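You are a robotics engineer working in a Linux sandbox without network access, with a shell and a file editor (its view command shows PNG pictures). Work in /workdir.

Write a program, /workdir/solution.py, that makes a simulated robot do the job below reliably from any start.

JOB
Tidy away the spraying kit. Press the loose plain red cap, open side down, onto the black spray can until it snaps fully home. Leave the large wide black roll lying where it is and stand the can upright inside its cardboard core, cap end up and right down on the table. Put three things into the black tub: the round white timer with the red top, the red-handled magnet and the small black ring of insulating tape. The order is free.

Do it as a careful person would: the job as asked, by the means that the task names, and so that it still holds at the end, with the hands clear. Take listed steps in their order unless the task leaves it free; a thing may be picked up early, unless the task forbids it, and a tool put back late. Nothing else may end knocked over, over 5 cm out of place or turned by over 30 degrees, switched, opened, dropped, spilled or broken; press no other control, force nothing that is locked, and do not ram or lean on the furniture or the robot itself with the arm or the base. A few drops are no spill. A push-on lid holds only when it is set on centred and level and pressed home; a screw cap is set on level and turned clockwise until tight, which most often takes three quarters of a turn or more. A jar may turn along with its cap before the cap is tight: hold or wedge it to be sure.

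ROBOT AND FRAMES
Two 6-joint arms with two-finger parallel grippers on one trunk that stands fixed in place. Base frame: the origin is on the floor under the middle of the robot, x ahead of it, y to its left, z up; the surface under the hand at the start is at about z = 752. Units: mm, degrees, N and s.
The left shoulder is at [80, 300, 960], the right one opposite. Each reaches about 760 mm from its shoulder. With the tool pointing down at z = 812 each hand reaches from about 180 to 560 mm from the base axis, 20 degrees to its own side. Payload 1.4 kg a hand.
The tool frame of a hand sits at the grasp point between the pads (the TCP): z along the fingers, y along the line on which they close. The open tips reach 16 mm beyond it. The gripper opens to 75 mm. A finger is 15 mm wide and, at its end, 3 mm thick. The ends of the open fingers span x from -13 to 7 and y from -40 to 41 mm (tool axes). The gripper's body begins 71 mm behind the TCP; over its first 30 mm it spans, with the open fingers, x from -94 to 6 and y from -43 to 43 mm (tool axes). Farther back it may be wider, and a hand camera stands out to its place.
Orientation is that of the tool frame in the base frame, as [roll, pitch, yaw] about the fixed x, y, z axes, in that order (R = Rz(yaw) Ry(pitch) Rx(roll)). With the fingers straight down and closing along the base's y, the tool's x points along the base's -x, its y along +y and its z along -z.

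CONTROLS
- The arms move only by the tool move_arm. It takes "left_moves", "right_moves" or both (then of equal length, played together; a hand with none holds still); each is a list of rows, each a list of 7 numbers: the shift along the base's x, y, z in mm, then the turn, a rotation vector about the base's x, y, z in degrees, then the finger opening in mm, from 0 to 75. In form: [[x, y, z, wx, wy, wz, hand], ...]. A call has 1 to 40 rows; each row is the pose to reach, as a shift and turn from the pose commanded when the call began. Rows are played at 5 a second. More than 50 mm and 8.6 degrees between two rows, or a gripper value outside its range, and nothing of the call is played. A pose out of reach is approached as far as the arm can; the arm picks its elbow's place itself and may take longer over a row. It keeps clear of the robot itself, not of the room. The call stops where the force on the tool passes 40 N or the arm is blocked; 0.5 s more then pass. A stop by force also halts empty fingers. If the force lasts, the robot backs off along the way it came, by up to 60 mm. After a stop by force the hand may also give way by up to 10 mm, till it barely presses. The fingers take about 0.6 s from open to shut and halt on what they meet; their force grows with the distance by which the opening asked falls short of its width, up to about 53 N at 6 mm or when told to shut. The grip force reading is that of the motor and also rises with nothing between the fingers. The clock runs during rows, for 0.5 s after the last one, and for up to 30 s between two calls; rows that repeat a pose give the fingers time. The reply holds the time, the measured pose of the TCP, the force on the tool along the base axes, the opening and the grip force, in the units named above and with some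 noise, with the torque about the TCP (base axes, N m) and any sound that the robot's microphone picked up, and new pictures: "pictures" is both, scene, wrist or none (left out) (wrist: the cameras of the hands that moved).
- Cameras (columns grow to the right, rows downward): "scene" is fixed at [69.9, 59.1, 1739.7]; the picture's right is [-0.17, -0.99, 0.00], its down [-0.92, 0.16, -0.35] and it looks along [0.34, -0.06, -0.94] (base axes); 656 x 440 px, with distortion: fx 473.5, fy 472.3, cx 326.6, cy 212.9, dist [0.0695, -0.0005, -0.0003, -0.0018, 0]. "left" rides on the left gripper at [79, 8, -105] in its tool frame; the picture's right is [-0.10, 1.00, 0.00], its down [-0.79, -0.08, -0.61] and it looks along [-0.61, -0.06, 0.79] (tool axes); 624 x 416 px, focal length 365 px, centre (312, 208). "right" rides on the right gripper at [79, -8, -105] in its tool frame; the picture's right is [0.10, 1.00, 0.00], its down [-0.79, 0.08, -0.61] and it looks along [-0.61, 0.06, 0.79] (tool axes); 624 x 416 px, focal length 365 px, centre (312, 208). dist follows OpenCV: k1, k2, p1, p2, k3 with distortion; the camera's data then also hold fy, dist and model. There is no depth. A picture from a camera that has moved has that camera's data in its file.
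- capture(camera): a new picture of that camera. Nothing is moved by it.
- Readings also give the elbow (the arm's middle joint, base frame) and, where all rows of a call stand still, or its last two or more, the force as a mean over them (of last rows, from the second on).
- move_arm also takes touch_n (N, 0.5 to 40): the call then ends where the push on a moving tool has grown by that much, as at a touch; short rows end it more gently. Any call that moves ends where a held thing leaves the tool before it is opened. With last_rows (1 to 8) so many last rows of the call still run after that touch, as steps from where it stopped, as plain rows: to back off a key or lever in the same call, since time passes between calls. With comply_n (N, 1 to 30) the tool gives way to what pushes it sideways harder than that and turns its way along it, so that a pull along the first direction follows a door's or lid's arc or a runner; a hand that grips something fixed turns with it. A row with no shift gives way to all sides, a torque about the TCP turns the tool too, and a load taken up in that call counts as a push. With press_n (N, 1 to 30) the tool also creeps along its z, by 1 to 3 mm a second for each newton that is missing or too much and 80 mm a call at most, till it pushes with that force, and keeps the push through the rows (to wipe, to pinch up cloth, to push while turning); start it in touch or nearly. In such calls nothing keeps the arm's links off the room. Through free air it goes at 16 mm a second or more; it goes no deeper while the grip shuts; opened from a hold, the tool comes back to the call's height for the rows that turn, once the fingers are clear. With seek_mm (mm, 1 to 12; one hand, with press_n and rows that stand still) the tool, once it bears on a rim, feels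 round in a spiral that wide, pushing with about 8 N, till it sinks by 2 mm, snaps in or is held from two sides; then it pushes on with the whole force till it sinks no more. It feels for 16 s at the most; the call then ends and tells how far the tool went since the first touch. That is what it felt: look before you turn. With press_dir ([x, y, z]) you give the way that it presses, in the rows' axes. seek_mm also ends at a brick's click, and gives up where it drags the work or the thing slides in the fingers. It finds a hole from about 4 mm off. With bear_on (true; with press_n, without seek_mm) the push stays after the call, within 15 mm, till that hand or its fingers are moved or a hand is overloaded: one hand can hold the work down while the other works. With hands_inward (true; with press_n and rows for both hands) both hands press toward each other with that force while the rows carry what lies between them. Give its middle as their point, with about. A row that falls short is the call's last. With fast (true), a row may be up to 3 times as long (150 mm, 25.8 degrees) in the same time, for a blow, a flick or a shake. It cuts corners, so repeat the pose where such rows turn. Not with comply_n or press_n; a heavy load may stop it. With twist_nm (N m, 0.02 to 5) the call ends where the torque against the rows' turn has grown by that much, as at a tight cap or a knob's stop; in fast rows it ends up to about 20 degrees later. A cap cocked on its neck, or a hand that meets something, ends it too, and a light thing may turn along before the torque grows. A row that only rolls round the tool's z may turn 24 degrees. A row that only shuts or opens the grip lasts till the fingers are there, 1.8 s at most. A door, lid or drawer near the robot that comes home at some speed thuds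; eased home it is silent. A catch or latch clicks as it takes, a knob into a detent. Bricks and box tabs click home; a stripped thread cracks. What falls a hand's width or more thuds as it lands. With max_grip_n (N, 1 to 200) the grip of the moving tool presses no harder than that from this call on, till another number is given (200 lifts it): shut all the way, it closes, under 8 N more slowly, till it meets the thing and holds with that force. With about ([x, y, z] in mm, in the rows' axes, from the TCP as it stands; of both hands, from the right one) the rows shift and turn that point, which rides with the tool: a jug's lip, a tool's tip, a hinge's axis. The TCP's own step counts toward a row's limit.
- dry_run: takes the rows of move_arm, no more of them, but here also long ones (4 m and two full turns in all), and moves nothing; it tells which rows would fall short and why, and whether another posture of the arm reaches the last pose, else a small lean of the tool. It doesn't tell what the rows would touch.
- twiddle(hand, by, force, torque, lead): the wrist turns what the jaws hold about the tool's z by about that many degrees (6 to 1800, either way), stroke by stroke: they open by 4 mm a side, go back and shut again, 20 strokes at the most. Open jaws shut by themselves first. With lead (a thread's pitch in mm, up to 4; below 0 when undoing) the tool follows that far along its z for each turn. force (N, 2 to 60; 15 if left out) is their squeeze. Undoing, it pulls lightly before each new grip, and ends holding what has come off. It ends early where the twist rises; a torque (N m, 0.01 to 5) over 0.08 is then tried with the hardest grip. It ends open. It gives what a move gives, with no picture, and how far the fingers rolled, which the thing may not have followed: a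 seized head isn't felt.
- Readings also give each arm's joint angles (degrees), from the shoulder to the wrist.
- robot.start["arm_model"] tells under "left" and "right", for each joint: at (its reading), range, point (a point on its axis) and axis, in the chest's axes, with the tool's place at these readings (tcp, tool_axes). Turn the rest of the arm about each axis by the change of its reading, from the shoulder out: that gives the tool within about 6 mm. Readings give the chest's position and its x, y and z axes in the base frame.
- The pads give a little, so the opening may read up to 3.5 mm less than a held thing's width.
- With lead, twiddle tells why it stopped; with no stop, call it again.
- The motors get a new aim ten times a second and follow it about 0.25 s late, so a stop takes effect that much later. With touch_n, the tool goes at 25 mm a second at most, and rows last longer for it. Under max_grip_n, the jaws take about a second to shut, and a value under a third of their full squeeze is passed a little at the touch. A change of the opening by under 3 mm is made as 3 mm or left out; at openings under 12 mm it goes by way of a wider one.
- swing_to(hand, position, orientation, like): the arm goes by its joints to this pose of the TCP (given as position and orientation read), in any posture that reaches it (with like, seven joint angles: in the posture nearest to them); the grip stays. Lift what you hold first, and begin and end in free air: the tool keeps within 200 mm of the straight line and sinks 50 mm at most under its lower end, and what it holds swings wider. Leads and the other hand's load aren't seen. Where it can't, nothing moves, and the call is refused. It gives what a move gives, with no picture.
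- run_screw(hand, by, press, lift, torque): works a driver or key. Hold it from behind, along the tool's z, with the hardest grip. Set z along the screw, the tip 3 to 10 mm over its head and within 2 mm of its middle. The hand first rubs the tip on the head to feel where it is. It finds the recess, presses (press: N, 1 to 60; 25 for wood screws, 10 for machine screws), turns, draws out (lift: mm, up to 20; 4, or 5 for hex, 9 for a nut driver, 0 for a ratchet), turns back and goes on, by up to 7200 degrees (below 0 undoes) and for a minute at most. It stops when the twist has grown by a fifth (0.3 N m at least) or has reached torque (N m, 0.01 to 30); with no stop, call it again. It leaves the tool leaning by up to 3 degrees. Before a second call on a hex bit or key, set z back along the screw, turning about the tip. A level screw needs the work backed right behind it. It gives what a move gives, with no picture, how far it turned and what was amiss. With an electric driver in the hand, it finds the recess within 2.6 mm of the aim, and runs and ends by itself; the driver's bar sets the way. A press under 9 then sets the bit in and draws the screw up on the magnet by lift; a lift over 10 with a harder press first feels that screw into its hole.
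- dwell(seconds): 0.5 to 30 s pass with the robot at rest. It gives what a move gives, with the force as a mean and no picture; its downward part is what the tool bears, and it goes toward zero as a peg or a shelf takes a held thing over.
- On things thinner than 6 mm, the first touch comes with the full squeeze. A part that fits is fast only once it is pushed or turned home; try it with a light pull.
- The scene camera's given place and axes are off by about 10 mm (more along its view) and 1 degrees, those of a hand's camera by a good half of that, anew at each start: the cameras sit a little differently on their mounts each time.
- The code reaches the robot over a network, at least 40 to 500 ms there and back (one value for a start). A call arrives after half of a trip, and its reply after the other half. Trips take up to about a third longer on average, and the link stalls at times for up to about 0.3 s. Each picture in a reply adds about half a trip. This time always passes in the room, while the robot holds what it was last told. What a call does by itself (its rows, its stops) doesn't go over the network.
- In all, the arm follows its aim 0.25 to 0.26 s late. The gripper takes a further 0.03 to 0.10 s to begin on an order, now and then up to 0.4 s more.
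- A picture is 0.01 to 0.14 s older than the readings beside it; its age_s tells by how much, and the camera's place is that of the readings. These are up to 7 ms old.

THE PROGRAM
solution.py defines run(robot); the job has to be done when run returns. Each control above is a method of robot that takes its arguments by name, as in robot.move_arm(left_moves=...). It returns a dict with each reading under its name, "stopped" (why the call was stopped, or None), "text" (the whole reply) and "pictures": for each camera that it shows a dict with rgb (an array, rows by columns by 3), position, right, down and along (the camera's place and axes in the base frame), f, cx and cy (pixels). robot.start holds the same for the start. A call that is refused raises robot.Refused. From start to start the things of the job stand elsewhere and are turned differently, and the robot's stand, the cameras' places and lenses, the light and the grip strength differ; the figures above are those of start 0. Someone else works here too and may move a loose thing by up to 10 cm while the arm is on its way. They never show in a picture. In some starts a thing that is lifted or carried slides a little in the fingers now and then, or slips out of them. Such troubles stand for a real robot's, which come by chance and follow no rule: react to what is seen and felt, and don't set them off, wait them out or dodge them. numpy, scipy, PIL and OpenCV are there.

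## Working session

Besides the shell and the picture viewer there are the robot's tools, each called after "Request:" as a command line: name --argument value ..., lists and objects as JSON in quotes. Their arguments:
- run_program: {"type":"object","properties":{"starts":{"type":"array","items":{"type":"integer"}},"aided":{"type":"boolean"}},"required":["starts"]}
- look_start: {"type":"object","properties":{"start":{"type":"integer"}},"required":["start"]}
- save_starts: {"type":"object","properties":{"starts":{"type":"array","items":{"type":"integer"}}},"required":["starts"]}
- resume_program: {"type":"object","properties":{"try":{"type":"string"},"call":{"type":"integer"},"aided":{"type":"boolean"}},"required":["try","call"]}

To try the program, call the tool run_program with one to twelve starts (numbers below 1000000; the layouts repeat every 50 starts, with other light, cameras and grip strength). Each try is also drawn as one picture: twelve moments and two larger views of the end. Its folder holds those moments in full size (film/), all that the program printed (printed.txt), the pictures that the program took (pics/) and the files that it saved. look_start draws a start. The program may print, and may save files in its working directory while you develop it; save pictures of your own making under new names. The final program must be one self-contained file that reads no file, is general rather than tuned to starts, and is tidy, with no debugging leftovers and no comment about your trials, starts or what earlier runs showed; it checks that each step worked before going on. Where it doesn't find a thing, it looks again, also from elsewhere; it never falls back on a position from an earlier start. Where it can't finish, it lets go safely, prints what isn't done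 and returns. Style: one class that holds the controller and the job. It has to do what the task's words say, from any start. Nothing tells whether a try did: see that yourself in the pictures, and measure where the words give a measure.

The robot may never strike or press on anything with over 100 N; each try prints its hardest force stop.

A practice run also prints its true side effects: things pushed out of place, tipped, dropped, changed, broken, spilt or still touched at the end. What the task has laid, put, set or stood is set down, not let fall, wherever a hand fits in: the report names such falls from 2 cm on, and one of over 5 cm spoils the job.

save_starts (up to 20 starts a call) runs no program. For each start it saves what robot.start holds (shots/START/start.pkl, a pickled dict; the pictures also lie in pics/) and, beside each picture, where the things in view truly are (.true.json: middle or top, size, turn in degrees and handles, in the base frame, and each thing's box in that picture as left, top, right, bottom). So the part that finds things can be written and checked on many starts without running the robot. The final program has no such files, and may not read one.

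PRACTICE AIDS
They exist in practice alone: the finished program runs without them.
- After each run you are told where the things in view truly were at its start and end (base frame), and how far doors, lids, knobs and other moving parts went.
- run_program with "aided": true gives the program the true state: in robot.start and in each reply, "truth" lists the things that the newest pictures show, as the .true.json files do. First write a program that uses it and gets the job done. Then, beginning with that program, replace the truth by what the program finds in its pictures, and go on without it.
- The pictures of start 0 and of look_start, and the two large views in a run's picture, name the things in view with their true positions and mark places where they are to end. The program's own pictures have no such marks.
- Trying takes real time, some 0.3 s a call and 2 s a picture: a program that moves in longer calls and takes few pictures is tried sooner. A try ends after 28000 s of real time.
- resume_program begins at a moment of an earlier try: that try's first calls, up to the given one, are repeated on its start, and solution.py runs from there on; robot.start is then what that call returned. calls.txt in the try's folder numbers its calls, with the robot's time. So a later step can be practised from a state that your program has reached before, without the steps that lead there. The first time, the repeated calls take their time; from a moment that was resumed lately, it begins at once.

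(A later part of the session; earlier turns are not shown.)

Request:
run_program --starts '[23,24,25,26,27,28,29,30,31,32,33,34]'

```text
start 23: the program ran to its end; ended at 605 s after 322 calls; force stops 0; side effects: none; picture: runs/015_start23/film.png
truly, at the start (base frame, mm): spray can middle [384.0, 32.0, 839.0], turned -24.0 degrees; work table middle [835.0, 500.0, 375.0], turned -90.0 degrees; insulating tape middle [616.0, 249.0, 759.0], turned 122.0 degrees; plastic tub middle [746.0, 125.0, 792.0], turned -84.0 degrees; pick-up magnet middle [573.0, -268.0, 785.0], turned -180.0 degrees; kitchen timer middle [756.0, 324.0, 767.0], turned -107.0 degrees; marker pen middle [425.0, -170.0, 759.0], turned -70.0 degrees; lid middle [520.0, 220.0, 776.0], turned -90.0 degrees; heaped strip middle [622.0, 505.0, 756.0], turned -54.0 degrees; duct tape middle [569.0, -37.0, 774.0], turned -90.0 degrees; heaped strip middle [628.0, 509.0, 758.0], turned -36.0 degrees; heaped strip middle [682.0, 424.0, 755.0], turned 1.0 degrees; heaped strip middle [678.0, 435.0, 756.0], turned -38.0 degrees; heaped strip middle [588.0, 551.0, 758.0], turned -58.0 degrees; heaped strip middle [615.0, 531.0, 756.0], turned -30.0 degrees; heaped strip middle [632.0, 515.0, 756.0], turned 56.0 degrees
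truly, at the end (base frame, mm): spray can middle [570.0, -36.0, 839.0], turned -43.0 degrees; work table middle [835.0, 500.0, 375.0], turned -90.0 degrees; insulating tape middle [731.0, 165.0, 763.0], turned 138.0 degrees; plastic tub middle [733.0, 134.0, 792.0], turned -81.0 degrees; pick-up magnet middle [741.0, 95.0, 789.0], turned -153.0 degrees; kitchen timer middle [735.0, 158.0, 790.0], turned 172.0 degrees; marker pen middle [425.0, -170.0, 759.0], turned -70.0 degrees; lid middle [570.0, -36.0, 923.0], turned -136.0 degrees
truly, parts that move: dial turns from 0 (shut) to 355 (open) degrees: 0 at the start, 0 to 0 on the way, 0 at the end
not done: []

start 24: the program ran to its end; ended at 393 s after 177 calls; force stops 0; side effects: none; picture: runs/015_start24/film.png
truly, at the start (base frame, mm): spray can middle [303.0, -122.0, 839.0], turned 160.0 degrees; work table middle [685.0, 350.0, 375.0], turned -90.0 degrees; insulating tape middle [265.0, 209.0, 759.0], turned 126.0 degrees; plastic tub middle [557.0, 4.0, 792.0], turned 12.0 degrees; pick-up magnet middle [344.0, -401.0, 785.0], turned 176.0 degrees; kitchen timer middle [503.0, 189.0, 767.0], turned 46.0 degrees; duct tape middle [457.0, -288.0, 774.0], turned -90.0 degrees; heaped strip middle [472.0, 355.0, 756.0], turned -54.0 degrees; heaped strip middle [478.0, 359.0, 758.0], turned -36.0 degrees; heaped strip middle [438.0, 401.0, 758.0], turned -58.0 degrees; heaped strip middle [465.0, 381.0, 756.0], turned -30.0 degrees; heaped strip middle [478.0, 376.0, 760.0], turned -15.0 degrees; marker pen middle [275.0, -320.0, 759.0], turned -70.0 degrees; heaped strip middle [482.0, 365.0, 756.0], turned 56.0 degrees; heaped strip middle [473.0, 370.0, 751.0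], turned -52.0 degrees; heaped strip middle [475.0, 378.0, 752.0], turned -43.0 degrees
truly, at the end (base frame, mm): spray can middle [457.0, -289.0, 839.0], turned 126.0 degrees; work table middle [685.0, 350.0, 375.0], turned -90.0 degrees; insulating tape middle [543.0, -6.0, 763.0], turned 29.0 degrees; plastic tub middle [557.0, 4.0, 792.0], turned 12.0 degrees; pick-up magnet middle [595.0, 21.0, 789.0], turned -52.0 degrees; kitchen timer middle [540.0, -3.0, 790.0], turned 28.0 degrees; lid middle [457.0, -289.0, 923.0], turned -137.0 degrees; marker pen middle [275.0, -320.0, 759.0], turned -70.0 degrees; duct tape middle [457.0, -288.0, 774.0], turned -90.0 degrees; heaped strip middle [438.0, 401.0, 758.0], turned -58.0 degrees; coating rack middle [315.0, 612.0, 1156.0], turned 2.0 degrees; heaped strip middle [441.0, 444.0, 773.0], turned -74.0 degrees; heaped strip middle [433.0, 449.0, 771.0], turned -74.0 degrees; heaped strip middle [472.0, 355.0, 756.0], turned -54.0 degrees; heaped strip middle [454.0, 425.0, 766.0], turned -13.0 degrees; heaped strip middle [465.0, 381.0, 756.0], turned -30.0 degrees
truly, parts that move: dial turns from 0 (shut) to 355 (open) degrees: 0 at the start, 0 to 0 on the way, 0 at the end; digital scale tare button slides from 0 (shut) to 2 (open) mm: -0 at the start, -0 to -0 on the way, -0 at the end
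not done: []

start 25: the program ran to its end; ended at 463 s after 263 calls; force stops 0; side effects: none; picture: runs/015_start25/film.png
truly, at the start (base frame, mm): spray can middle [375.0, -156.0, 839.0], turned 120.0 degrees; work table middle [685.0, 350.0, 375.0], turned -90.0 degrees; insulating tape middle [406.0, 199.0, 759.0], turned -163.0 degrees; plastic tub middle [640.0, 3.0, 792.0], turned -109.0 degrees; pick-up magnet middle [361.0, -362.0, 785.0], turned -161.0 degrees; kitchen timer middle [561.0, 164.0, 767.0], turned -24.0 degrees; duct tape middle [472.0, -326.0, 774.0], turned -90.0 degrees; heaped strip middle [472.0, 355.0, 756.0], turned -54.0 degrees; heaped strip middle [478.0, 359.0, 758.0], turned -36.0 degrees; heaped strip middle [478.0, 376.0, 760.0], turned -15.0 degrees; heaped strip middle [465.0, 381.0, 756.0], turned -30.0 degrees; heaped strip middle [438.0, 401.0, 758.0], turned -58.0 degrees; heaped strip middle [482.0, 365.0, 756.0], turned 56.0 degrees; heaped strip middle [473.0, 370.0, 751.0], turned -52.0 degrees; heaped strip middle [475.0, 378.0, 752.0], turned -43.0 degrees; marker pen middle [275.0, -320.0, 759.0], turned -70.0 degrees
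truly, at the end (base frame, mm): spray can middle [475.0, -325.0, 839.0], turned 91.0 degrees; work table middle [685.0, 350.0, 375.0], turned -90.0 degrees; insulating tape middle [639.0, 11.0, 763.0], turned -173.0 degrees; plastic tub middle [631.0, -12.0, 792.0], turned -110.0 degrees; pick-up magnet middle [614.0, -44.0, 789.0], turned -128.0 degrees; kitchen timer middle [642.0, 12.0, 790.0], turned -61.0 degrees; lid middle [475.0, -325.0, 923.0], turned -145.0 degrees; marker pen middle [275.0, -320.0, 759.0], turned -70.0 degrees; duct tape middle [472.0, -326.0, 774.0], turned -90.0 degrees; coating rack middle [315.0, 612.0, 1156.0], turned 2.0 degrees; heaped strip middle [528.0, 285.0, 756.0], turned -38.0 degrees; heaped strip middle [531.0, 292.0, 755.0], turned -48.0 degrees; heaped strip middle [532.0, 274.0, 755.0], turned 1.0 degrees; heaped strip middle [535.0, 328.0, 758.0], turned 67.0 degrees; heaped strip middle [532.0, 318.0, 751.0], turned -21.0 degrees; heaped strip middle [544.0, 289.0, 760.0], turned -53.0 degrees
truly, parts that move: dial turns from 0 (shut) to 355 (open) degrees: 0 at the start, 0 to 0.2 on the way, 0.2 at the end; digital scale tare button slides from 0 (shut) to 2 (open) mm: -0 at the start, -0 to -0 on the way, -0 at the end
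not done: []

start 26: the program ran to its end; ended at 730 s after 308 calls; force stops 0; side effects: none; picture: runs/015_start26/film.png
truly, at the start (base frame, mm): spray can middle [363.0, -142.0, 839.0], turned -174.0 degrees; work table middle [735.0, 350.0, 375.0], turned -90.0 degrees; insulating tape middle [330.0, 136.0, 759.0], turned -168.0 degrees; plastic tub middle [713.0, 52.0, 792.0], turned 30.0 degrees; pick-up magnet middle [470.0, -233.0, 785.0], turned 170.0 degrees; kitchen timer middle [560.0, 138.0, 767.0], turned 165.0 degrees; marker pen middle [325.0, -320.0, 759.0], turned -70.0 degrees; heaped strip middle [488.0, 401.0, 758.0], turned -58.0 degrees; heaped strip middle [522.0, 355.0, 756.0], turned -54.0 degrees; heaped strip middle [528.0, 359.0, 758.0], turned -36.0 degrees; heaped strip middle [515.0, 381.0, 756.0], turned -30.0 degrees; heaped strip middle [528.0, 376.0, 760.0], turned -15.0 degrees; heaped strip middle [523.0, 370.0, 751.0], turned -52.0 degrees; heaped strip middle [532.0, 365.0, 756.0], turned 56.0 degrees; heaped strip middle [498.0, 411.0, 753.0], turned -24.0 degrees; heaped strip middle [525.0, 378.0, 752.0], turned -43.0 degrees
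truly, at the end (base frame, mm): spray can middle [622.0, -223.0, 839.0], turned 166.0 degrees; work table middle [735.0, 350.0, 375.0], turned -90.0 degrees; insulating tape middle [666.0, 32.0, 763.0], turned 147.0 degrees; plastic tub middle [698.0, 44.0, 792.0], turned 28.0 degrees; pick-up magnet middle [739.0, 52.0, 789.0], turned -162.0 degrees; kitchen timer middle [674.0, 28.0, 790.0], turned -142.0 degrees; marker pen middle [325.0, -320.0, 759.0], turned -70.0 degrees; coating rack middle [365.0, 612.0, 1156.0], turned 2.0 degrees; lid middle [622.0, -223.0, 923.0], turned -128.0 degrees; heaped strip middle [488.0, 401.0, 758.0], turned -58.0 degrees; heaped strip middle [483.0, 449.0, 771.0], turned -74.0 degrees; heaped strip middle [491.0, 444.0, 773.0], turned -74.0 degrees; heaped strip middle [504.0, 425.0, 766.0], turned -13.0 degrees; heaped strip middle [522.0, 355.0, 756.0], turned -54.0 degrees; heaped strip middle [515.0, 381.0, 756.0], turned -30.0 degrees; heaped strip middle [528.0, 359.0, 758.0], turned -36.0 degrees
truly, parts that move: dial turns from 0 (shut) to 355 (open) degrees: 0 at the start, 0 to 0 on the way, 0 at the end; digital scale tare button slides from 0 (shut) to 2 (open) mm: -0 at the start, -0 to -0 on the way, -0 at the end
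the magnet is no longer where it was; looking again
the magnet has slid in the fingers; looking again
not done: []

start 27: the program ran to its end; ended at 476 s after 215 calls; force stops 0; side effects: none; picture: runs/015_start27/film.png
truly, at the start (base frame, mm): spray can middle [476.0, 39.0, 839.0], turned 118.0 degrees; work table middle [735.0, 450.0, 375.0], turned -90.0 degrees; insulating tape middle [482.0, 320.0, 759.0], turned -107.0 degrees; plastic tub middle [651.0, 96.0, 792.0], turned -57.0 degrees; pick-up magnet middle [485.0, -188.0, 785.0], turned -47.0 degrees; kitchen timer middle [685.0, 290.0, 767.0], turned 95.0 degrees; marker pen middle [325.0, -220.0, 759.0], turned -70.0 degrees; lid middle [420.0, 170.0, 776.0], turned -90.0 degrees; heaped strip middle [582.0, 374.0, 755.0], turned 1.0 degrees; heaped strip middle [522.0, 455.0, 756.0], turned -54.0 degrees; heaped strip middle [578.0, 385.0, 756.0], turned -38.0 degrees; heaped strip middle [528.0, 459.0, 758.0], turned -36.0 degrees; heaped strip middle [581.0, 392.0, 755.0], turned -48.0 degrees; heaped strip middle [585.0, 382.0, 751.0], turned -60.0 degrees; heaped strip middle [590.0, 384.0, 753.0], turned -38.0 degrees; heaped strip middle [532.0, 465.0, 756.0], turned 56.0 degrees
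truly, at the end (base frame, mm): spray can middle [630.0, -111.0, 839.0], turned 97.0 degrees; work table middle [735.0, 450.0, 375.0], turned -90.0 degrees; insulating tape middle [644.0, 84.0, 763.0], turned -169.0 degrees; plastic tub middle [629.0, 102.0, 792.0], turned -57.0 degrees; pick-up magnet middle [608.0, 135.0, 789.0], turned -47.0 degrees; kitchen timer middle [654.0, 80.0, 790.0], turned 88.0 degrees; marker pen middle [325.0, -220.0, 759.0], turned -70.0 degrees; heaped strip middle [488.0, 501.0, 758.0], turned -58.0 degrees; heaped strip middle [522.0, 455.0, 756.0], turned -54.0 degrees; heaped strip middle [528.0, 459.0, 758.0], turned -36.0 degrees; heaped strip middle [515.0, 481.0, 756.0], turned -30.0 degrees; heaped strip middle [528.0, 476.0, 760.0], turned -15.0 degrees; heaped strip middle [532.0, 465.0, 756.0], turned 56.0 degrees; lid middle [630.0, -111.0, 923.0], turned -124.0 degrees; heaped strip middle [491.0, 544.0, 773.0], turned -74.0 degrees; heaped strip middle [498.0, 511.0, 753.0], turned -24.0 degrees
truly, parts that move: dial turns from 0 (shut) to 355 (open) degrees: 0 at the start, 0 to 0 on the way, 0 at the end; digital scale tare button slides from 0 (shut) to 2 (open) mm: -0 at the start, -0 to -0 on the way, -0 at the end
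the magnet is no longer where it was; looking again
not done: []

start 28: the program ran to its end; ended at 260 s after 159 calls; force stops 0; side effects: none; picture: runs/015_start28/film.png
truly, at the start (base frame, mm): spray can middle [236.0, -194.0, 839.0], turned -120.0 degrees; work table middle [767.0, -202.0, 375.0], turned -135.0 degrees; insulating tape middle [420.0, -120.0, 759.0], turned 149.0 degrees; plastic tub middle [429.0, -373.0, 792.0], turned 13.0 degrees; pick-up magnet middle [100.0, -569.0, 785.0], turned -23.0 degrees; kitchen timer middle [569.0, -228.0, 767.0], turned -41.0 degrees; lid middle [346.0, -177.0, 776.0], turned -135.0 degrees; dial middle [569.0, -228.0, 798.0], turned to 0.0 degrees (shut 0.0, open 355.0); duct tape middle [271.0, -497.0, 774.0], turned -135.0 degrees; heaped strip middle [605.0, -147.0, 755.0], turned -44.0 degrees; heaped strip middle [610.0, -137.0, 756.0], turned -83.0 degrees; heaped strip middle [613.0, -143.0, 751.0], turned -105.0 degrees; heaped strip middle [618.0, -145.0, 753.0], turned -83.0 degrees; heaped strip middle [643.0, -179.0, 756.0], turned -97.0 degrees; heaped strip middle [625.0, -145.0, 760.0], turned -98.0 degrees; heaped strip middle [617.0, -134.0, 755.0], turned -93.0 degrees
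truly, at the end (base frame, mm): spray can middle [236.0, -194.0, 839.0], turned -121.0 degrees; work table middle [767.0, -202.0, 375.0], turned -135.0 degrees; insulating tape middle [448.0, -373.0, 763.0], turned 82.0 degrees; plastic tub middle [430.0, -377.0, 792.0], turned 12.0 degrees; pick-up magnet middle [100.0, -569.0, 785.0], turned -23.0 degrees; kitchen timer middle [450.0, -374.0, 790.0], turned -73.0 degrees; lid middle [236.0, -194.0, 923.0], turned -158.0 degrees; dial middle [450.0, -374.0, 821.0], turned to 0.0 degrees (shut 0.0, open 355.0); duct tape middle [271.0, -497.0, 774.0], turned -135.0 degrees
truly, parts that move: dial turns from 0 (shut) to 355 (open) degrees: 0 at the start, 0 to 0 on the way, 0 at the end; digital scale tare button slides from 0 (shut) to 2 (open) mm: -0 at the start, -0 to -0 on the way, -0 at the end
not done: ['magnet', 'can']

start 29: the program ran to its end; ended at 437 s after 223 calls; force stops 0; side effects: none; picture: runs/015_start29/film.png
truly, at the start (base frame, mm): spray can middle [399.0, -190.0, 839.0], turned -11.0 degrees; work table middle [735.0, 350.0, 375.0], turned -90.0 degrees; insulating tape middle [416.0, 195.0, 759.0], turned -77.0 degrees; plastic tub middle [660.0, 89.0, 792.0], turned -81.0 degrees; pick-up magnet middle [431.0, -394.0, 785.0], turned -141.0 degrees; kitchen timer middle [537.0, 177.0, 767.0], turned 6.0 degrees; marker pen middle [325.0, -320.0, 759.0], turned -70.0 degrees; duct tape middle [508.0, -243.0, 774.0], turned -90.0 degrees; heaped strip middle [488.0, 401.0, 758.0], turned -58.0 degrees; heaped strip middle [522.0, 355.0, 756.0], turned -54.0 degrees; heaped strip middle [528.0, 359.0, 758.0], turned -36.0 degrees; heaped strip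 middle [515.0, 381.0, 756.0], turned -30.0 degrees; heaped strip middle [528.0, 376.0, 760.0], turned -15.0 degrees; heaped strip middle [523.0, 370.0, 751.0], turned -52.0 degrees; heaped strip middle [532.0, 365.0, 756.0], turned 56.0 degrees; heaped strip middle [525.0, 378.0, 752.0], turned -43.0 degrees
truly, at the end (base frame, mm): spray can middle [508.0, -242.0, 839.0], turned -20.0 degrees; work table middle [735.0, 350.0, 375.0], turned -90.0 degrees; insulating tape middle [655.0, 56.0, 763.0], turned -97.0 degrees; plastic tub middle [649.0, 80.0, 792.0], turned -82.0 degrees; pick-up magnet middle [653.0, 121.0, 789.0], turned -117.0 degrees; kitchen timer middle [660.0, 54.0, 790.0], turned 28.0 degrees; lid middle [508.0, -242.0, 923.0], turned -127.0 degrees; marker pen middle [325.0, -320.0, 759.0], turned -70.0 degrees; duct tape middle [508.0, -243.0, 774.0], turned -90.0 degrees; coating rack middle [365.0, 612.0, 1156.0], turned 2.0 degrees; heaped strip middle [488.0, 401.0, 758.0], turned -58.0 degrees; heaped strip middle [483.0, 449.0, 771.0], turned -74.0 degrees; heaped strip middle [491.0, 444.0, 773.0], turned -74.0 degrees; heaped strip middle [504.0, 425.0, 766.0], turned -13.0 degrees; heaped strip middle [522.0, 355.0, 756.0], turned -54.0 degrees; heaped strip middle [500.0, 435.0, 764.0], turned -45.0 degrees
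truly, parts that move: dial turns from 0 (shut) to 355 (open) degrees: 0 at the start, 0 to 0 on the way, 0 at the end; digital scale tare button slides from 0 (shut) to 2 (open) mm: -0 at the start, -0 to -0 on the way, -0 at the end
not done: []

start 30: the program ran to its end; ended at 521 s after 269 calls; force stops 0; side effects: black tub was pushed out of place; picture: runs/015_start30/film.png
truly, at the start (base frame, mm): spray can middle [435.0, -74.0, 839.0], turned -118.0 degrees; work table middle [785.0, 400.0, 375.0], turned -90.0 degrees; insulating tape middle [496.0, 245.0, 759.0], turned -66.0 degrees; plastic tub middle [722.0, 1.0, 792.0], turned 101.0 degrees; pick-up magnet middle [483.0, -191.0, 785.0], turned 72.0 degrees; kitchen timer middle [657.0, 240.0, 767.0], turned 174.0 degrees; marker pen middle [375.0, -270.0, 759.0], turned -70.0 degrees; lid middle [470.0, 120.0, 776.0], turned -90.0 degrees; heaped strip middle [572.0, 405.0, 756.0], turned -54.0 degrees; heaped strip middle [538.0, 451.0, 758.0], turned -58.0 degrees; heaped strip middle [578.0, 409.0, 758.0], turned -36.0 degrees; heaped strip middle [565.0, 431.0, 756.0], turned -30.0 degrees; heaped strip middle [573.0, 420.0, 751.0], turned -52.0 degrees; heaped strip middle [582.0, 415.0, 756.0], turned 56.0 degrees; heaped strip middle [578.0, 426.0, 760.0], turned -15.0 degrees; heaped strip middle [575.0, 428.0, 752.0], turned -43.0 degrees
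truly, at the end (base frame, mm): spray can middle [715.0, -165.0, 839.0], turned -140.0 degrees; work table middle [785.0, 400.0, 375.0], turned -90.0 degrees; insulating tape middle [549.0, 109.0, 763.0], turned -79.0 degrees; plastic tub middle [557.0, 78.0, 792.0], turned 101.0 degrees; pick-up magnet middle [575.0, 45.0, 789.0], turned 70.0 degrees; kitchen timer middle [637.0, 179.0, 767.0], turned 168.0 degrees; marker pen middle [375.0, -270.0, 759.0], turned -70.0 degrees; coating rack middle [415.0, 662.0, 1156.0], turned 2.0 degrees; heaped strip middle [538.0, 451.0, 758.0], turned -58.0 degrees
truly, parts that move: dial turns from 0 (shut) to 355 (open) degrees: 0 at the start, 0 to 0 on the way, 0 at the end; digital scale tare button slides from 0 (shut) to 2 (open) mm: -0 at the start, -0 to -0 on the way, -0 at the end
the timer is no longer where it was; looking again
not done: ['timer', 'tub']

start 31: the program ran to its end; ended at 702 s after 327 calls; force stops 0; side effects: none; picture: runs/015_start31/film.png
truly, at the start (base frame, mm): spray can middle [437.0, -10.0, 839.0], turned -162.0 degrees; work table middle [785.0, 400.0, 375.0], turned -90.0 degrees; insulating tape middle [418.0, 228.0, 759.0], turned -66.0 degrees; plastic tub middle [627.0, -22.0, 792.0], turned 2.0 degrees; pick-up magnet middle [524.0, -205.0, 785.0], turned -137.0 degrees; kitchen timer middle [645.0, 168.0, 767.0], turned -71.0 degrees; marker pen middle [375.0, -270.0, 759.0], turned -70.0 degrees; lid middle [470.0, 120.0, 776.0], turned -90.0 degrees; heaped strip middle [572.0, 405.0, 756.0], turned -54.0 degrees; heaped strip middle [538.0, 451.0, 758.0], turned -58.0 degrees; heaped strip middle [578.0, 409.0, 758.0], turned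 -36.0 degrees; heaped strip middle [565.0, 431.0, 756.0], turned -30.0 degrees; heaped strip middle [573.0, 420.0, 751.0], turned -52.0 degrees; heaped strip middle [582.0, 415.0, 756.0], turned 56.0 degrees; heaped strip middle [578.0, 426.0, 760.0], turned -15.0 degrees; heaped strip middle [575.0, 428.0, 752.0], turned -43.0 degrees
truly, at the end (base frame, mm): spray can middle [659.0, -163.0, 839.0], turned 173.0 degrees; work table middle [785.0, 400.0, 375.0], turned -90.0 degrees; insulating tape middle [640.0, -22.0, 763.0], turned -77.0 degrees; plastic tub middle [614.0, -26.0, 792.0], turned 3.0 degrees; pick-up magnet middle [575.0, -27.0, 789.0], turned -131.0 degrees; kitchen timer middle [641.0, -21.0, 790.0], turned -107.0 degrees; marker pen middle [375.0, -270.0, 759.0], turned -70.0 degrees; heaped strip middle [538.0, 451.0, 758.0], turned -58.0 degrees; coating rack middle [415.0, 662.0, 1156.0], turned 2.0 degrees; lid middle [659.0, -163.0, 923.0], turned -130.0 degrees; heaped strip middle [533.0, 499.0, 771.0], turned -74.0 degrees; heaped strip middle [541.0, 494.0, 773.0], turned -74.0 degrees
truly, parts that move: dial turns from 0 (shut) to 355 (open) degrees: 0 at the start, 0 to 0 on the way, 0 at the end; digital scale tare button slides from 0 (shut) to 2 (open) mm: -0 at the start, -0 to -0 on the way, -0 at the end
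the timer has slid in the fingers; looking again
the timer is no longer where it was; looking again
the timer has slid in the fingers; looking again
not done: []

start 32: the program ran to its end; ended at 584 s after 288 calls; force stops 0; side effects: none; picture: runs/015_start32/film.png
truly, at the start (base frame, mm): spray can middle [442.0, -172.0, 839.0], turned 107.0 degrees; work table middle [785.0, 350.0, 375.0], turned -90.0 degrees; insulating tape middle [466.0, 181.0, 759.0], turned 129.0 degrees; plastic tub middle [769.0, 96.0, 792.0], turned -81.0 degrees; pick-up magnet middle [574.0, -354.0, 785.0], turned 142.0 degrees; kitchen timer middle [565.0, 134.0, 767.0], turned -120.0 degrees; marker pen middle [375.0, -320.0, 759.0], turned -70.0 degrees; heaped strip middle [538.0, 401.0, 758.0], turned -58.0 degrees; heaped strip middle [572.0, 355.0, 756.0], turned -54.0 degrees; heaped strip middle [565.0, 381.0, 756.0], turned -30.0 degrees; heaped strip middle [578.0, 359.0, 758.0], turned -36.0 degrees; heaped strip middle [573.0, 370.0, 751.0], turned -52.0 degrees; heaped strip middle [541.0, 444.0, 773.0], turned -74.0 degrees; heaped strip middle [578.0, 376.0, 760.0], turned -15.0 degrees; heaped strip middle [582.0, 365.0, 756.0], turned 56.0 degrees; heaped strip middle [575.0, 378.0, 752.0], turned -43.0 degrees
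truly, at the end (base frame, mm): spray can middle [603.0, -170.0, 839.0], turned 102.0 degrees; work table middle [785.0, 350.0, 375.0], turned -90.0 degrees; insulating tape middle [758.0, 130.0, 763.0], turned 145.0 degrees; plastic tub middle [758.0, 107.0, 792.0], turned -81.0 degrees; pick-up magnet middle [767.0, 67.0, 789.0], turned -172.0 degrees; kitchen timer middle [760.0, 132.0, 790.0], turned -128.0 degrees; marker pen middle [375.0, -320.0, 759.0], turned -70.0 degrees; lid middle [603.0, -170.0, 923.0], turned -116.0 degrees; coating rack middle [415.0, 612.0, 1156.0], turned 2.0 degrees; heaped strip middle [538.0, 401.0, 758.0], turned -58.0 degrees; heaped strip middle [533.0, 449.0, 771.0], turned -74.0 degrees; heaped strip middle [541.0, 444.0, 773.0], turned -74.0 degrees; heaped strip middle [543.0, 441.0, 771.0], turned -73.0 degrees; heaped strip middle [539.0, 447.0, 768.0], turned -77.0 degrees; heaped strip middle [517.0, 462.0, 754.0], turned -87.0 degrees; heaped strip middle [515.0, 471.0, 756.0], turned -86.0 degrees
truly, parts that move: dial turns from 0 (shut) to 355 (open) degrees: 0 at the start, 0 to 0 on the way, 0 at the end
not done: []

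start 33: the program ran to its end; ended at 596 s after 264 calls; force stops 0; side effects: none; picture: runs/015_start33/film.png
truly, at the start (base frame, mm): spray can middle [441.0, -39.0, 839.0], turned -123.0 degrees; work table middle [885.0, 450.0, 375.0], turned -90.0 degrees; insulating tape middle [529.0, 315.0, 759.0], turned -110.0 degrees; plastic tub middle [723.0, 71.0, 792.0], turned -27.0 degrees; pick-up magnet middle [606.0, -276.0, 785.0], turned -138.0 degrees; kitchen timer middle [689.0, 298.0, 767.0], turned 89.0 degrees; marker pen middle [475.0, -220.0, 759.0], turned -70.0 degrees; lid middle [570.0, 170.0, 776.0], turned -90.0 degrees; dial middle [689.0, 298.0, 798.0], turned to 0.0 degrees (shut 0.0, open 355.0); duct tape middle [672.0, -147.0, 774.0], turned -90.0 degrees; heaped strip middle [638.0, 501.0, 758.0], turned -58.0 degrees; heaped strip middle [672.0, 455.0, 756.0], turned -54.0 degrees; heaped strip middle [678.0, 459.0, 758.0], turned -36.0 degrees; heaped strip middle [665.0, 481.0, 756.0], turned -30.0 degrees; heaped strip middle [682.0, 465.0, 756.0], turned 56.0 degrees; heaped strip middle [678.0, 476.0, 760.0], turned -15.0 degrees
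truly, at the end (base frame, mm): spray can middle [674.0, -145.0, 839.0], turned -142.0 degrees; work table middle [885.0, 450.0, 375.0], turned -90.0 degrees; insulating tape middle [727.0, 61.0, 763.0], turned -178.0 degrees; plastic tub middle [707.0, 72.0, 792.0], turned -27.0 degrees; pick-up magnet middle [670.0, 85.0, 789.0], turned -81.0 degrees; kitchen timer middle [734.0, 59.0, 790.0], turned 57.0 degrees; marker pen middle [475.0, -220.0, 759.0], turned -70.0 degrees
truly, parts that move: dial turns from 0 (shut) to 355 (open) degrees: 0 at the start, 0 to 0 on the way, 0 at the end
not done: []

start 34: the program ran to its end; ended at 1057 s after 493 calls; force stops 0; side effects: none; picture: runs/015_start34/film.png
truly, at the start (base frame, mm): spray can middle [331.0, -59.0, 839.0], turned 146.0 degrees; work table middle [785.0, 400.0, 375.0], turned -90.0 degrees; insulating tape middle [540.0, 265.0, 759.0], turned -19.0 degrees; plastic tub middle [741.0, 56.0, 792.0], turned 140.0 degrees; pick-up magnet middle [508.0, -329.0, 785.0], turned -96.0 degrees; kitchen timer middle [550.0, 120.0, 767.0], turned -176.0 degrees; marker pen middle [375.0, -270.0, 759.0], turned -70.0 degrees; duct tape middle [515.0, -150.0, 774.0], turned -90.0 degrees; lid middle [470.0, 120.0, 776.0], turned -90.0 degrees; dial middle [550.0, 120.0, 798.0], turned to 0.0 degrees (shut 0.0, open 355.0); heaped strip middle [548.0, 461.0, 753.0], turned -24.0 degrees; heaped strip middle [576.0, 440.0, 754.0], turned -37.0 degrees; heaped strip middle [554.0, 475.0, 766.0], turned -13.0 degrees; heaped strip middle [517.0, 497.0, 753.0], turned -85.0 degrees; heaped strip middle [541.0, 494.0, 773.0], turned -74.0 degrees; heaped strip middle [543.0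, 491.0, 771.0], turned -73.0 degrees
truly, at the end (base frame, mm): spray can middle [517.0, -148.0, 839.0], turned 118.0 degrees; work table middle [785.0, 400.0, 375.0], turned -90.0 degrees; insulating tape middle [752.0, 32.0, 763.0], turned -45.0 degrees; plastic tub middle [730.0, 51.0, 792.0], turned 139.0 degrees; pick-up magnet middle [707.0, 83.0, 789.0], turned -58.0 degrees; kitchen timer middle [761.0, 30.0, 790.0], turned -155.0 degrees; marker pen middle [375.0, -270.0, 759.0], turned -70.0 degrees; lid middle [517.0, -148.0, 923.0], turned -145.0 degrees; duct tape middle [515.0, -150.0, 774.0], turned -90.0 degrees; heaped strip middle [538.0, 451.0, 758.0], turned -58.0 degrees; coating rack middle [415.0, 662.0, 1156.0], turned 2.0 degrees; heaped strip middle [533.0, 499.0, 771.0], turned -74.0 degrees; heaped strip middle [541.0, 494.0, 773.0], turned -74.0 degrees; heaped strip middle [517.0, 497.0, 753.0], turned -85.0 degrees; heaped strip middle [572.0, 405.0, 756.0], turned -54.0 degrees; heaped strip middle [539.0, 497.0, 768.0], turned -77.0 degrees
truly, parts that move: dial turns from 0 (shut) to 355 (open) degrees: 0 at the start, 0 to 0 on the way, 0 at the end; digital scale tare button slides from 0 (shut) to 2 (open) mm: -0 at the start, -0 to -0 on the way, -0 at the end
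the magnet has slipped from the fingers; looking again
the magnet has slipped from the fingers; looking again
the roll is no longer where it was; looking again
not done: ['can']
```

```bash
cd /workdir; for s in 28 30; do grep -v "  g \|fingers" runs/015_start$s/log.txt | grep "search\|SURVEY\|TROUBLE\|PLAN\|SLIDE\|MISSED" | cut -c1-220; echo; done
```

```text
  5.0 search tub 445,-382:0.66 562,41:0.38 490,-373:0.38 445,-679:0.33
  5.0 search roll 225,-660:0.34 480,-380:0.27 475,-650:0.29 280,-515:0.33
  5.0 search cap 575,-245:0.84 350,-195:0.83 390,335:0.35 455,185:0.32
  5.0 search timer 575,-245:0.87 355,-195:0.84 505,430:0.38 605,315:0.33
  5.0 search timer 575,-240:0.87 505,435:0.38 605,320:0.34 390,335:0.31
  5.0 search tape 425,-135:0.76 250,-200:0.38 115,-435:0.30 200,-205:0.28
  5.0 search can 240,-205:0.46 470,-600:0.35 190,-660:0.29 490,-630:0.29
  5.0 search magnet 460,145:0.40 105,-590:0.43 405,195:0.31 390,250:0.29
 15.2 search roll 220,-660:0.34 490,-375:0.30 475,-650:0.30 280,-515:0.33
 15.2 search can 240,-205:0.46 470,-600:0.33 470,50:0.25 685,15:0.28
 15.2 search magnet 100,-590:0.44 460,145:0.39 390,250:0.32 405,195:0.32
 22.7 search roll 225,-660:0.33 480,-380:0.26 480,-645:0.30 280,-515:0.33
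 22.7 search can 240,-205:0.49 470,-600:0.34 185,-660:0.29 290,-530:0.27
 22.7 search magnet 460,150:0.43 110,-585:0.43 390,255:0.29 405,200:0.30
 30.4 search roll 230,-655:0.34 495,-370:0.27 485,-645:0.30 285,-510:0.33
 30.4 search magnet 465,150:0.43 110,-585:0.43 395,250:0.31 410,195:0.30
 34.5 search roll 515,-360:0.27 485,-675:0.25 525,-470:0.16 635,-850:0.21
 34.5 search magnet 515,-275:0.10 595,-200:0.20 550,-270:0.06
 38.8 search roll 880,-140:0.21 825,-100:0.22 685,5:0.22 825,-165:0.22
 38.8 search magnet 615,-250:0.17 600,-200:0.19 550,-265:0.05 550,-200:0.20
 42.8 search roll 280,-175:0.20 880,-35:0.20 790,100:0.23 665,5:0.22
 42.8 search magnet 270,-25:0.40 365,70:0.31 195,-25:0.23 245,-55:0.34
 46.4 search roll 855,105:0.26 895,200:0.21 685,25:0.19 835,145:0.19
 46.4 search magnet 315,10:0.32 410,105:0.31 255,55:0.22 345,175:0.22
 52.0 search roll 800,220:0.28 895,300:0.25 845,275:0.25 740,-165:0.22
 52.0 search magnet 400,395:0.26 600,455:0.23 570,435:0.19 630,475:0.21
 57.2 search roll 525,-470:0.19 515,-360:0.25 820,-155:0.18 775,-190:0.16
 57.2 search magnet 520,-265:0.07 605,-200:0.18 620,-250:0.22 555,-265:0.15
 60.8 SURVEY {'tub': [442, -378, 750], 'cap': [359, -183, 750], 'timer': [582, -233, 750], 'tape': [433, -126, 750], 'can': [248, -200, 750]} real 173 cpu 26 s, call 32
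 65.2 PLAN cap right tilt 15 at [ 3.  0. 33.] w 64 from [ 359. -182.  750.] hd 46 gap 28 -> can [  0.   0. 147.] hd 28 gap 13 score 13.1
110.3 search roll 230,-645:0.35 485,-370:0.26 480,-635:0.29 285,-505:0.33
110.3 search magnet 465,155:0.44 110,-575:0.44 415,200:0.30 400,250:0.30
115.0 search roll 230,-645:0.34 485,-370:0.26 480,-640:0.30 285,-505:0.33
115.0 search magnet 465,155:0.44 110,-575:0.44 415,200:0.31 400,250:0.30
122.8 search roll 230,-645:0.35 480,-640:0.30 485,-365:0.25 285,-505:0.32
122.8 search magnet 465,155:0.44 110,-575:0.44 400,255:0.31 415,200:0.30
130.1 search roll 230,-645:0.34 490,-365:0.26 480,-640:0.30 285,-505:0.33
130.1 search magnet 465,155:0.44 110,-575:0.43 415,200:0.30 400,250:0.30
134.1 search roll 520,-355:0.31 490,-665:0.25 655,-825:0.22 525,-460:0.17
134.1 search magnet 520,-270:0.06 555,-265:0.03 645,-195:0.05
138.4 search roll 885,-135:0.22 855,-85:0.21 790,-180:0.21 835,-155:0.21
138.4 search magnet 620,-250:0.16 610,-200:0.19 540,-265:0.07 575,-275:0.18
141.8 search roll 865,110:0.23 885,60:0.20 695,30:0.21 895,235:0.21
141.8 search magnet 415,110:0.36 320,15:0.37 255,50:0.20 345,175:0.22
147.2 search roll 850,305:0.28 800,220:0.28 540,5:0.24 895,305:0.29
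147.2 search magnet 395,395:0.25 590,455:0.21 530,415:0.11 625,470:0.19
152.0 search roll 530,-470:0.19 520,-360:0.26 830,-170:0.18 775,-185:0.18
152.0 search magnet 610,-200:0.18 520,-265:0.08 620,-250:0.18 555,-265:0.15
155.3 SURVEY {'tub': [444, -377, 750], 'timer': [583, -233, 750], 'tape': [434, -125, 749], 'can': [245, -198, 750]} real 482 cpu 48 s, call 97
155.3 PLAN tape right tilt 30 at [ -5.  -23.5  21.9] w 14 from [ 434. -125.  749.] hd 61 gap 15 -> tub [16.  0.  3.] hd -10 gap 8 score 7.0
215.1 search roll 485,-370:0.32 230,-645:0.34 480,-635:0.30 285,-500:0.32
215.1 search magnet 465,155:0.43 110,-575:0.44 400,255:0.30 415,200:0.30
215.1 SURVEY {'tub': [445, -380, 750], 'timer': [583, -232, 750], 'can': [245, -198, 750]} real 651 cpu 71 s, call 127
215.1 PLAN timer right tilt 30 at [ 1.2  0.  48. ] w 62 from [ 583. -232.  750.] hd 7 gap 22 -> tub [19. -1. 23.] hd -23 gap 14 score 11.8
259.6 search roll 230,-645:0.34 480,-635:0.30 485,-370:0.27 400,-390:0.22
259.6 search magnet 465,155:0.42 110,-575:0.45 465,-395:0.31 415,200:0.30
259.6 SURVEY {'tub': [445, -381, 750], 'can': [245, -197, 750]} real 781 cpu 77 s, call 159

  5.1 search tub 724,5:0.62 427,401:0.35 220,-40:0.32 733,-31:0.33
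  5.1 search roll 715,-155:0.75 700,355:0.23 870,-120:0.19 225,-35:0.21
  5.1 search cap 480,130:0.87 670,250:0.49 285,245:0.39 250,325:0.38
  5.1 search timer 665,245:0.89 480,125:0.84 295,220:0.31 265,450:0.30
  5.1 search timer 665,245:0.89 295,220:0.28 265,450:0.25 205,360:0.28
  5.1 search tape 505,250:0.87 435,-55:0.45 720,-155:0.25 645,385:0.25
  5.1 search can 440,-70:0.65 545,375:0.27 345,295:0.27 650,380:0.26
  5.1 search magnet 490,-190:0.65 310,335:0.35 305,415:0.31 305,210:0.33
  5.1 SURVEY {'tub': [728, 1, 750], 'roll': [716, -165, 750], 'cap': [479, 121, 750], 'timer': [666, 239, 750], 'tape': [506, 245, 750], 'can': [442, -70, 750], 'magnet': [489, -188, 750]} real 29 cpu 8 s, call 3
 25.5 PLAN cap left tilt 15 at [ 3.  0. 33.] w 64 from [474. 119. 750.] hd -24 gap 51 -> None [455.  60. 750.] hd -31 gap 31 score 9.4
 60.3 SURVEY {'tub': [728, 1, 750], 'roll': [718, -168, 750], 'cap': [455, 60, 750], 'timer': [661, 239, 750], 'tape': [499, 242, 750], 'can': [442, -78, 750], 'magnet': [491, -194, 750]} real 168 cpu 17 s, call 34
 73.2 PLAN cap right tilt 20 at [ 3.  0. 33.] w 64 from [454.  60. 750.] hd 42 gap 42 -> can [  0.   0. 147.] hd 30 gap 13 score 12.2
123.9 SURVEY {'tub': [728, -1, 750], 'roll': [717, -169, 750], 'timer': [663, 238, 750], 'tape': [501, 243, 750], 'can': [441, -76, 751], 'magnet': [489, -195, 750]} real 365 cpu 27 s, call 72
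123.9 SLIDE left tilt 50 at [-87.3 -32.2  84.8] from [728.3  -1.4] to [561.4  73.9] score -5.3
194.1 SURVEY {'tub': [561, 74, 750], 'roll': [718, -169, 750], 'timer': [663, 238, 750], 'tape': [501, 243, 750], 'can': [441, -76, 751], 'magnet': [490, -195, 750]} real 554 cpu 57 s, call 100
194.1 PLAN magnet left tilt 50 at [-4.4  0.  62. ] w 24 from [ 490. -195.  750.] hd -25 gap 23 -> tub [40.  8.  3.] hd -27 gap 14 score 8.6
278.4 SURVEY {'tub': [564, 82, 750], 'roll': [719, -168, 750], 'timer': [663, 238, 750], 'tape': [501, 242, 750], 'can': [442, -77, 751]} real 783 cpu 89 s, call 136
278.4 PLAN tape left tilt 20 at [ -5.  -23.5  22.1] w 14 from [501. 242. 750.] hd 5 gap 14 -> tub [-32.   0.   3.] hd -9 gap 8 score 6.4
330.3 LOOK 37 left roll 1.0/0.74; timer 0.7/0.88; tape 0.8/0.34; tub 0.6/0.74 MISSED tape
336.6 search tape 555,105:0.31 580,40:0.28 720,-160:0.25 270,0:0.24
340.9 search tape 555,105:0.31 580,40:0.29 720,-160:0.25 270,0:0.25
347.8 search tape 555,105:0.31 580,40:0.28 720,-160:0.25 270,0:0.24
353.8 search tape 555,105:0.31 580,40:0.28 720,-160:0.25 270,0:0.24
361.2 search tape 670,350:0.30 575,45:0.26 555,105:0.29
369.3 search tape 840,-160:0.25 770,-140:0.24 840,-125:0.22 760,-240:0.17
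373.1 search tape 645,840:0.27 635,805:0.25 530,690:0.22
380.4 search tape 875,-115:0.30 845,-175:0.26 580,45:0.25
384.4 search tape 840,-155:0.30 805,515:0.27 850,540:0.27 780,450:0.26
388.5 search tape 600,610:0.31 515,475:0.30 545,495:0.28
394.1 search tape 675,-325:0.20 710,235:0.23
397.5 SURVEY {'tub': [561, 75, 750], 'roll': [718, -168, 750], 'timer': [663, 237, 750], 'can': [441, -76, 751]} real 1083 cpu 121 s, call 199
397.5 PLAN timer left tilt 35 at [-0.3  0.  38. ] w 62 from [663. 237. 750.] hd -6 gap 15 -> None [605. 255. 750.] hd -5 gap 21 score 8.9
441.7 SURVEY {'tub': [561, 75, 750], 'roll': [718, -168, 750], 'timer': [609, 256, 750], 'can': [441, -76, 751]} real 1198 cpu 131 s, call 227
441.7 PLAN timer left tilt 25 at [ 2.7  0.  48. ] w 62 from [609. 256. 750.] hd -5 gap 17 -> tub [-31.  -1.  22.] hd -33 gap 14 score 11.6
447.6 LOOK 55 left timer 1.0/0.00; tub 0.3/0.69 MISSED timer
447.6 TROUBLE the timer is no longer where it was
456.1 LOOK 56 scene roll 1.0/0.86; timer 1.0/0.00; tub 1.0/0.76; can 1.0/0.86; timer 1.0/0.00 MISSED timer
456.1 search timer 645,175:0.85 285,210:0.30 200,375:0.28 200,245:0.26
456.1 SURVEY {'tub': [562, 75, 750], 'roll': [718, -168, 750], 'can': [441, -76, 751], 'timer': [643, 177, 750]} real 1251 cpu 134 s, call 234
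456.1 PLAN can right tilt 60 at [ -6.9   0.  146. ] w 65 from [441. -76. 751.] hd 30 gap 54 -> roll [0. 0. 0.] hd 11 gap 82 score 12.6
520.5 SURVEY {'tub': [562, 75, 750], 'roll': [719, -168, 750], 'can': [723, -167, 750], 'timer': [643, 177, 750]} real 1439 cpu 150 s, call 269
```

View /workdir/runs/015_start28/pics/000_scene.png

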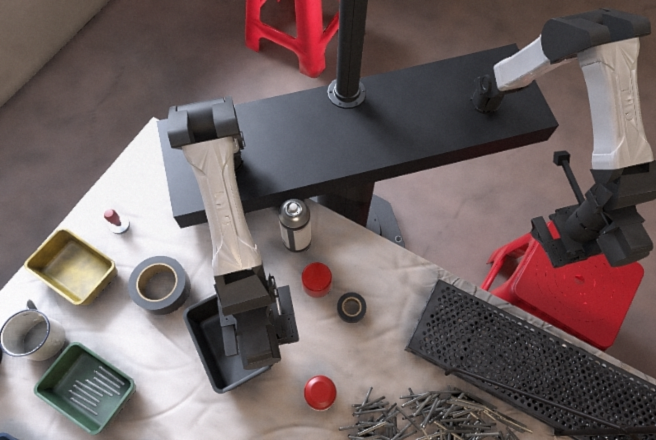

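```bash
cd /workdir && export OPENBLAS_NUM_THREADS=1 && cat tmp/t_find.py; python tmp/t_find.py "[28,5,38]"; python - <<'EOF'
import cv2,numpy as np
a=cv2.imread('/workdir/runs/015_start28/pics/001_scene.png') if __import__('os').path.exists('/workdir/runs/015_start28/pics/001_scene.png') else None
import glob
f=sorted(glob.glob('/workdir/runs/015_start28/pics/*scene.png'))[1]; a=cv2.imread(f); print(f)
g=a.mean(2); w=np.percentile(g,90); print(w, a[300,175], a[270,150], a[310,150])
cv2.imwrite('/workdir/tmp/m.png',cv2.resize(a[170:420,20:380],None,fx=3.4,fy=3.4,interpolation=cv2.INTER_CUBIC))
EOF
```

```text
import sys; sys.path.insert(0,'/workdir/tmp')
from t_plan import *
for s in eval(sys.argv[1]):
    r=Fake(); r.start=pickle.load(open(f'/workdir/shots/{s}/start.pkl','rb')); J=Debug(r); S={}
    J.trace=lambda kind,*a: S.__setitem__(a[0],sorted(a[1],key=lambda e:-e[1])) if kind=='search' else None
    J.look('scene'); J.find_missing(*J.newest['scene']); T=true_things(s); out=[]
    for n in NAMES:
        if n not in T: out.append(n+' -' if n not in J.things else n+' ?'); continue
        good=[v for p,v in S.get(n,[]) if math.dist(p,T[n])<45]; bad=[v for p,v in S.get(n,[]) if math.dist(p,T[n])>=45]
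        st='' if n in J.things and math.dist(T[n],J.place_of(n)[:2,3])<45 else 'NO ' if n not in J.things else 'WRONG '
        if st or n in('can','magnet'): out.append('%s%s %.2f/%.2f'%(st,n,max(good+[0]),max(bad+[0])))
    print(s,'; '.join(out),flush=True)
28 NO roll 0.33/0.34; can 0.57/0.38; NO magnet 0.44/0.42
5 NO tub 0.00/0.36; can 0.60/0.34; magnet 0.54/0.41
38 can 0.52/0.30; magnet 0.70/0.37
/workdir/runs/015_start28/pics/003_scene.png
193.66666666666666 [87 80 79] [53 77 97] [93 87 90]
```

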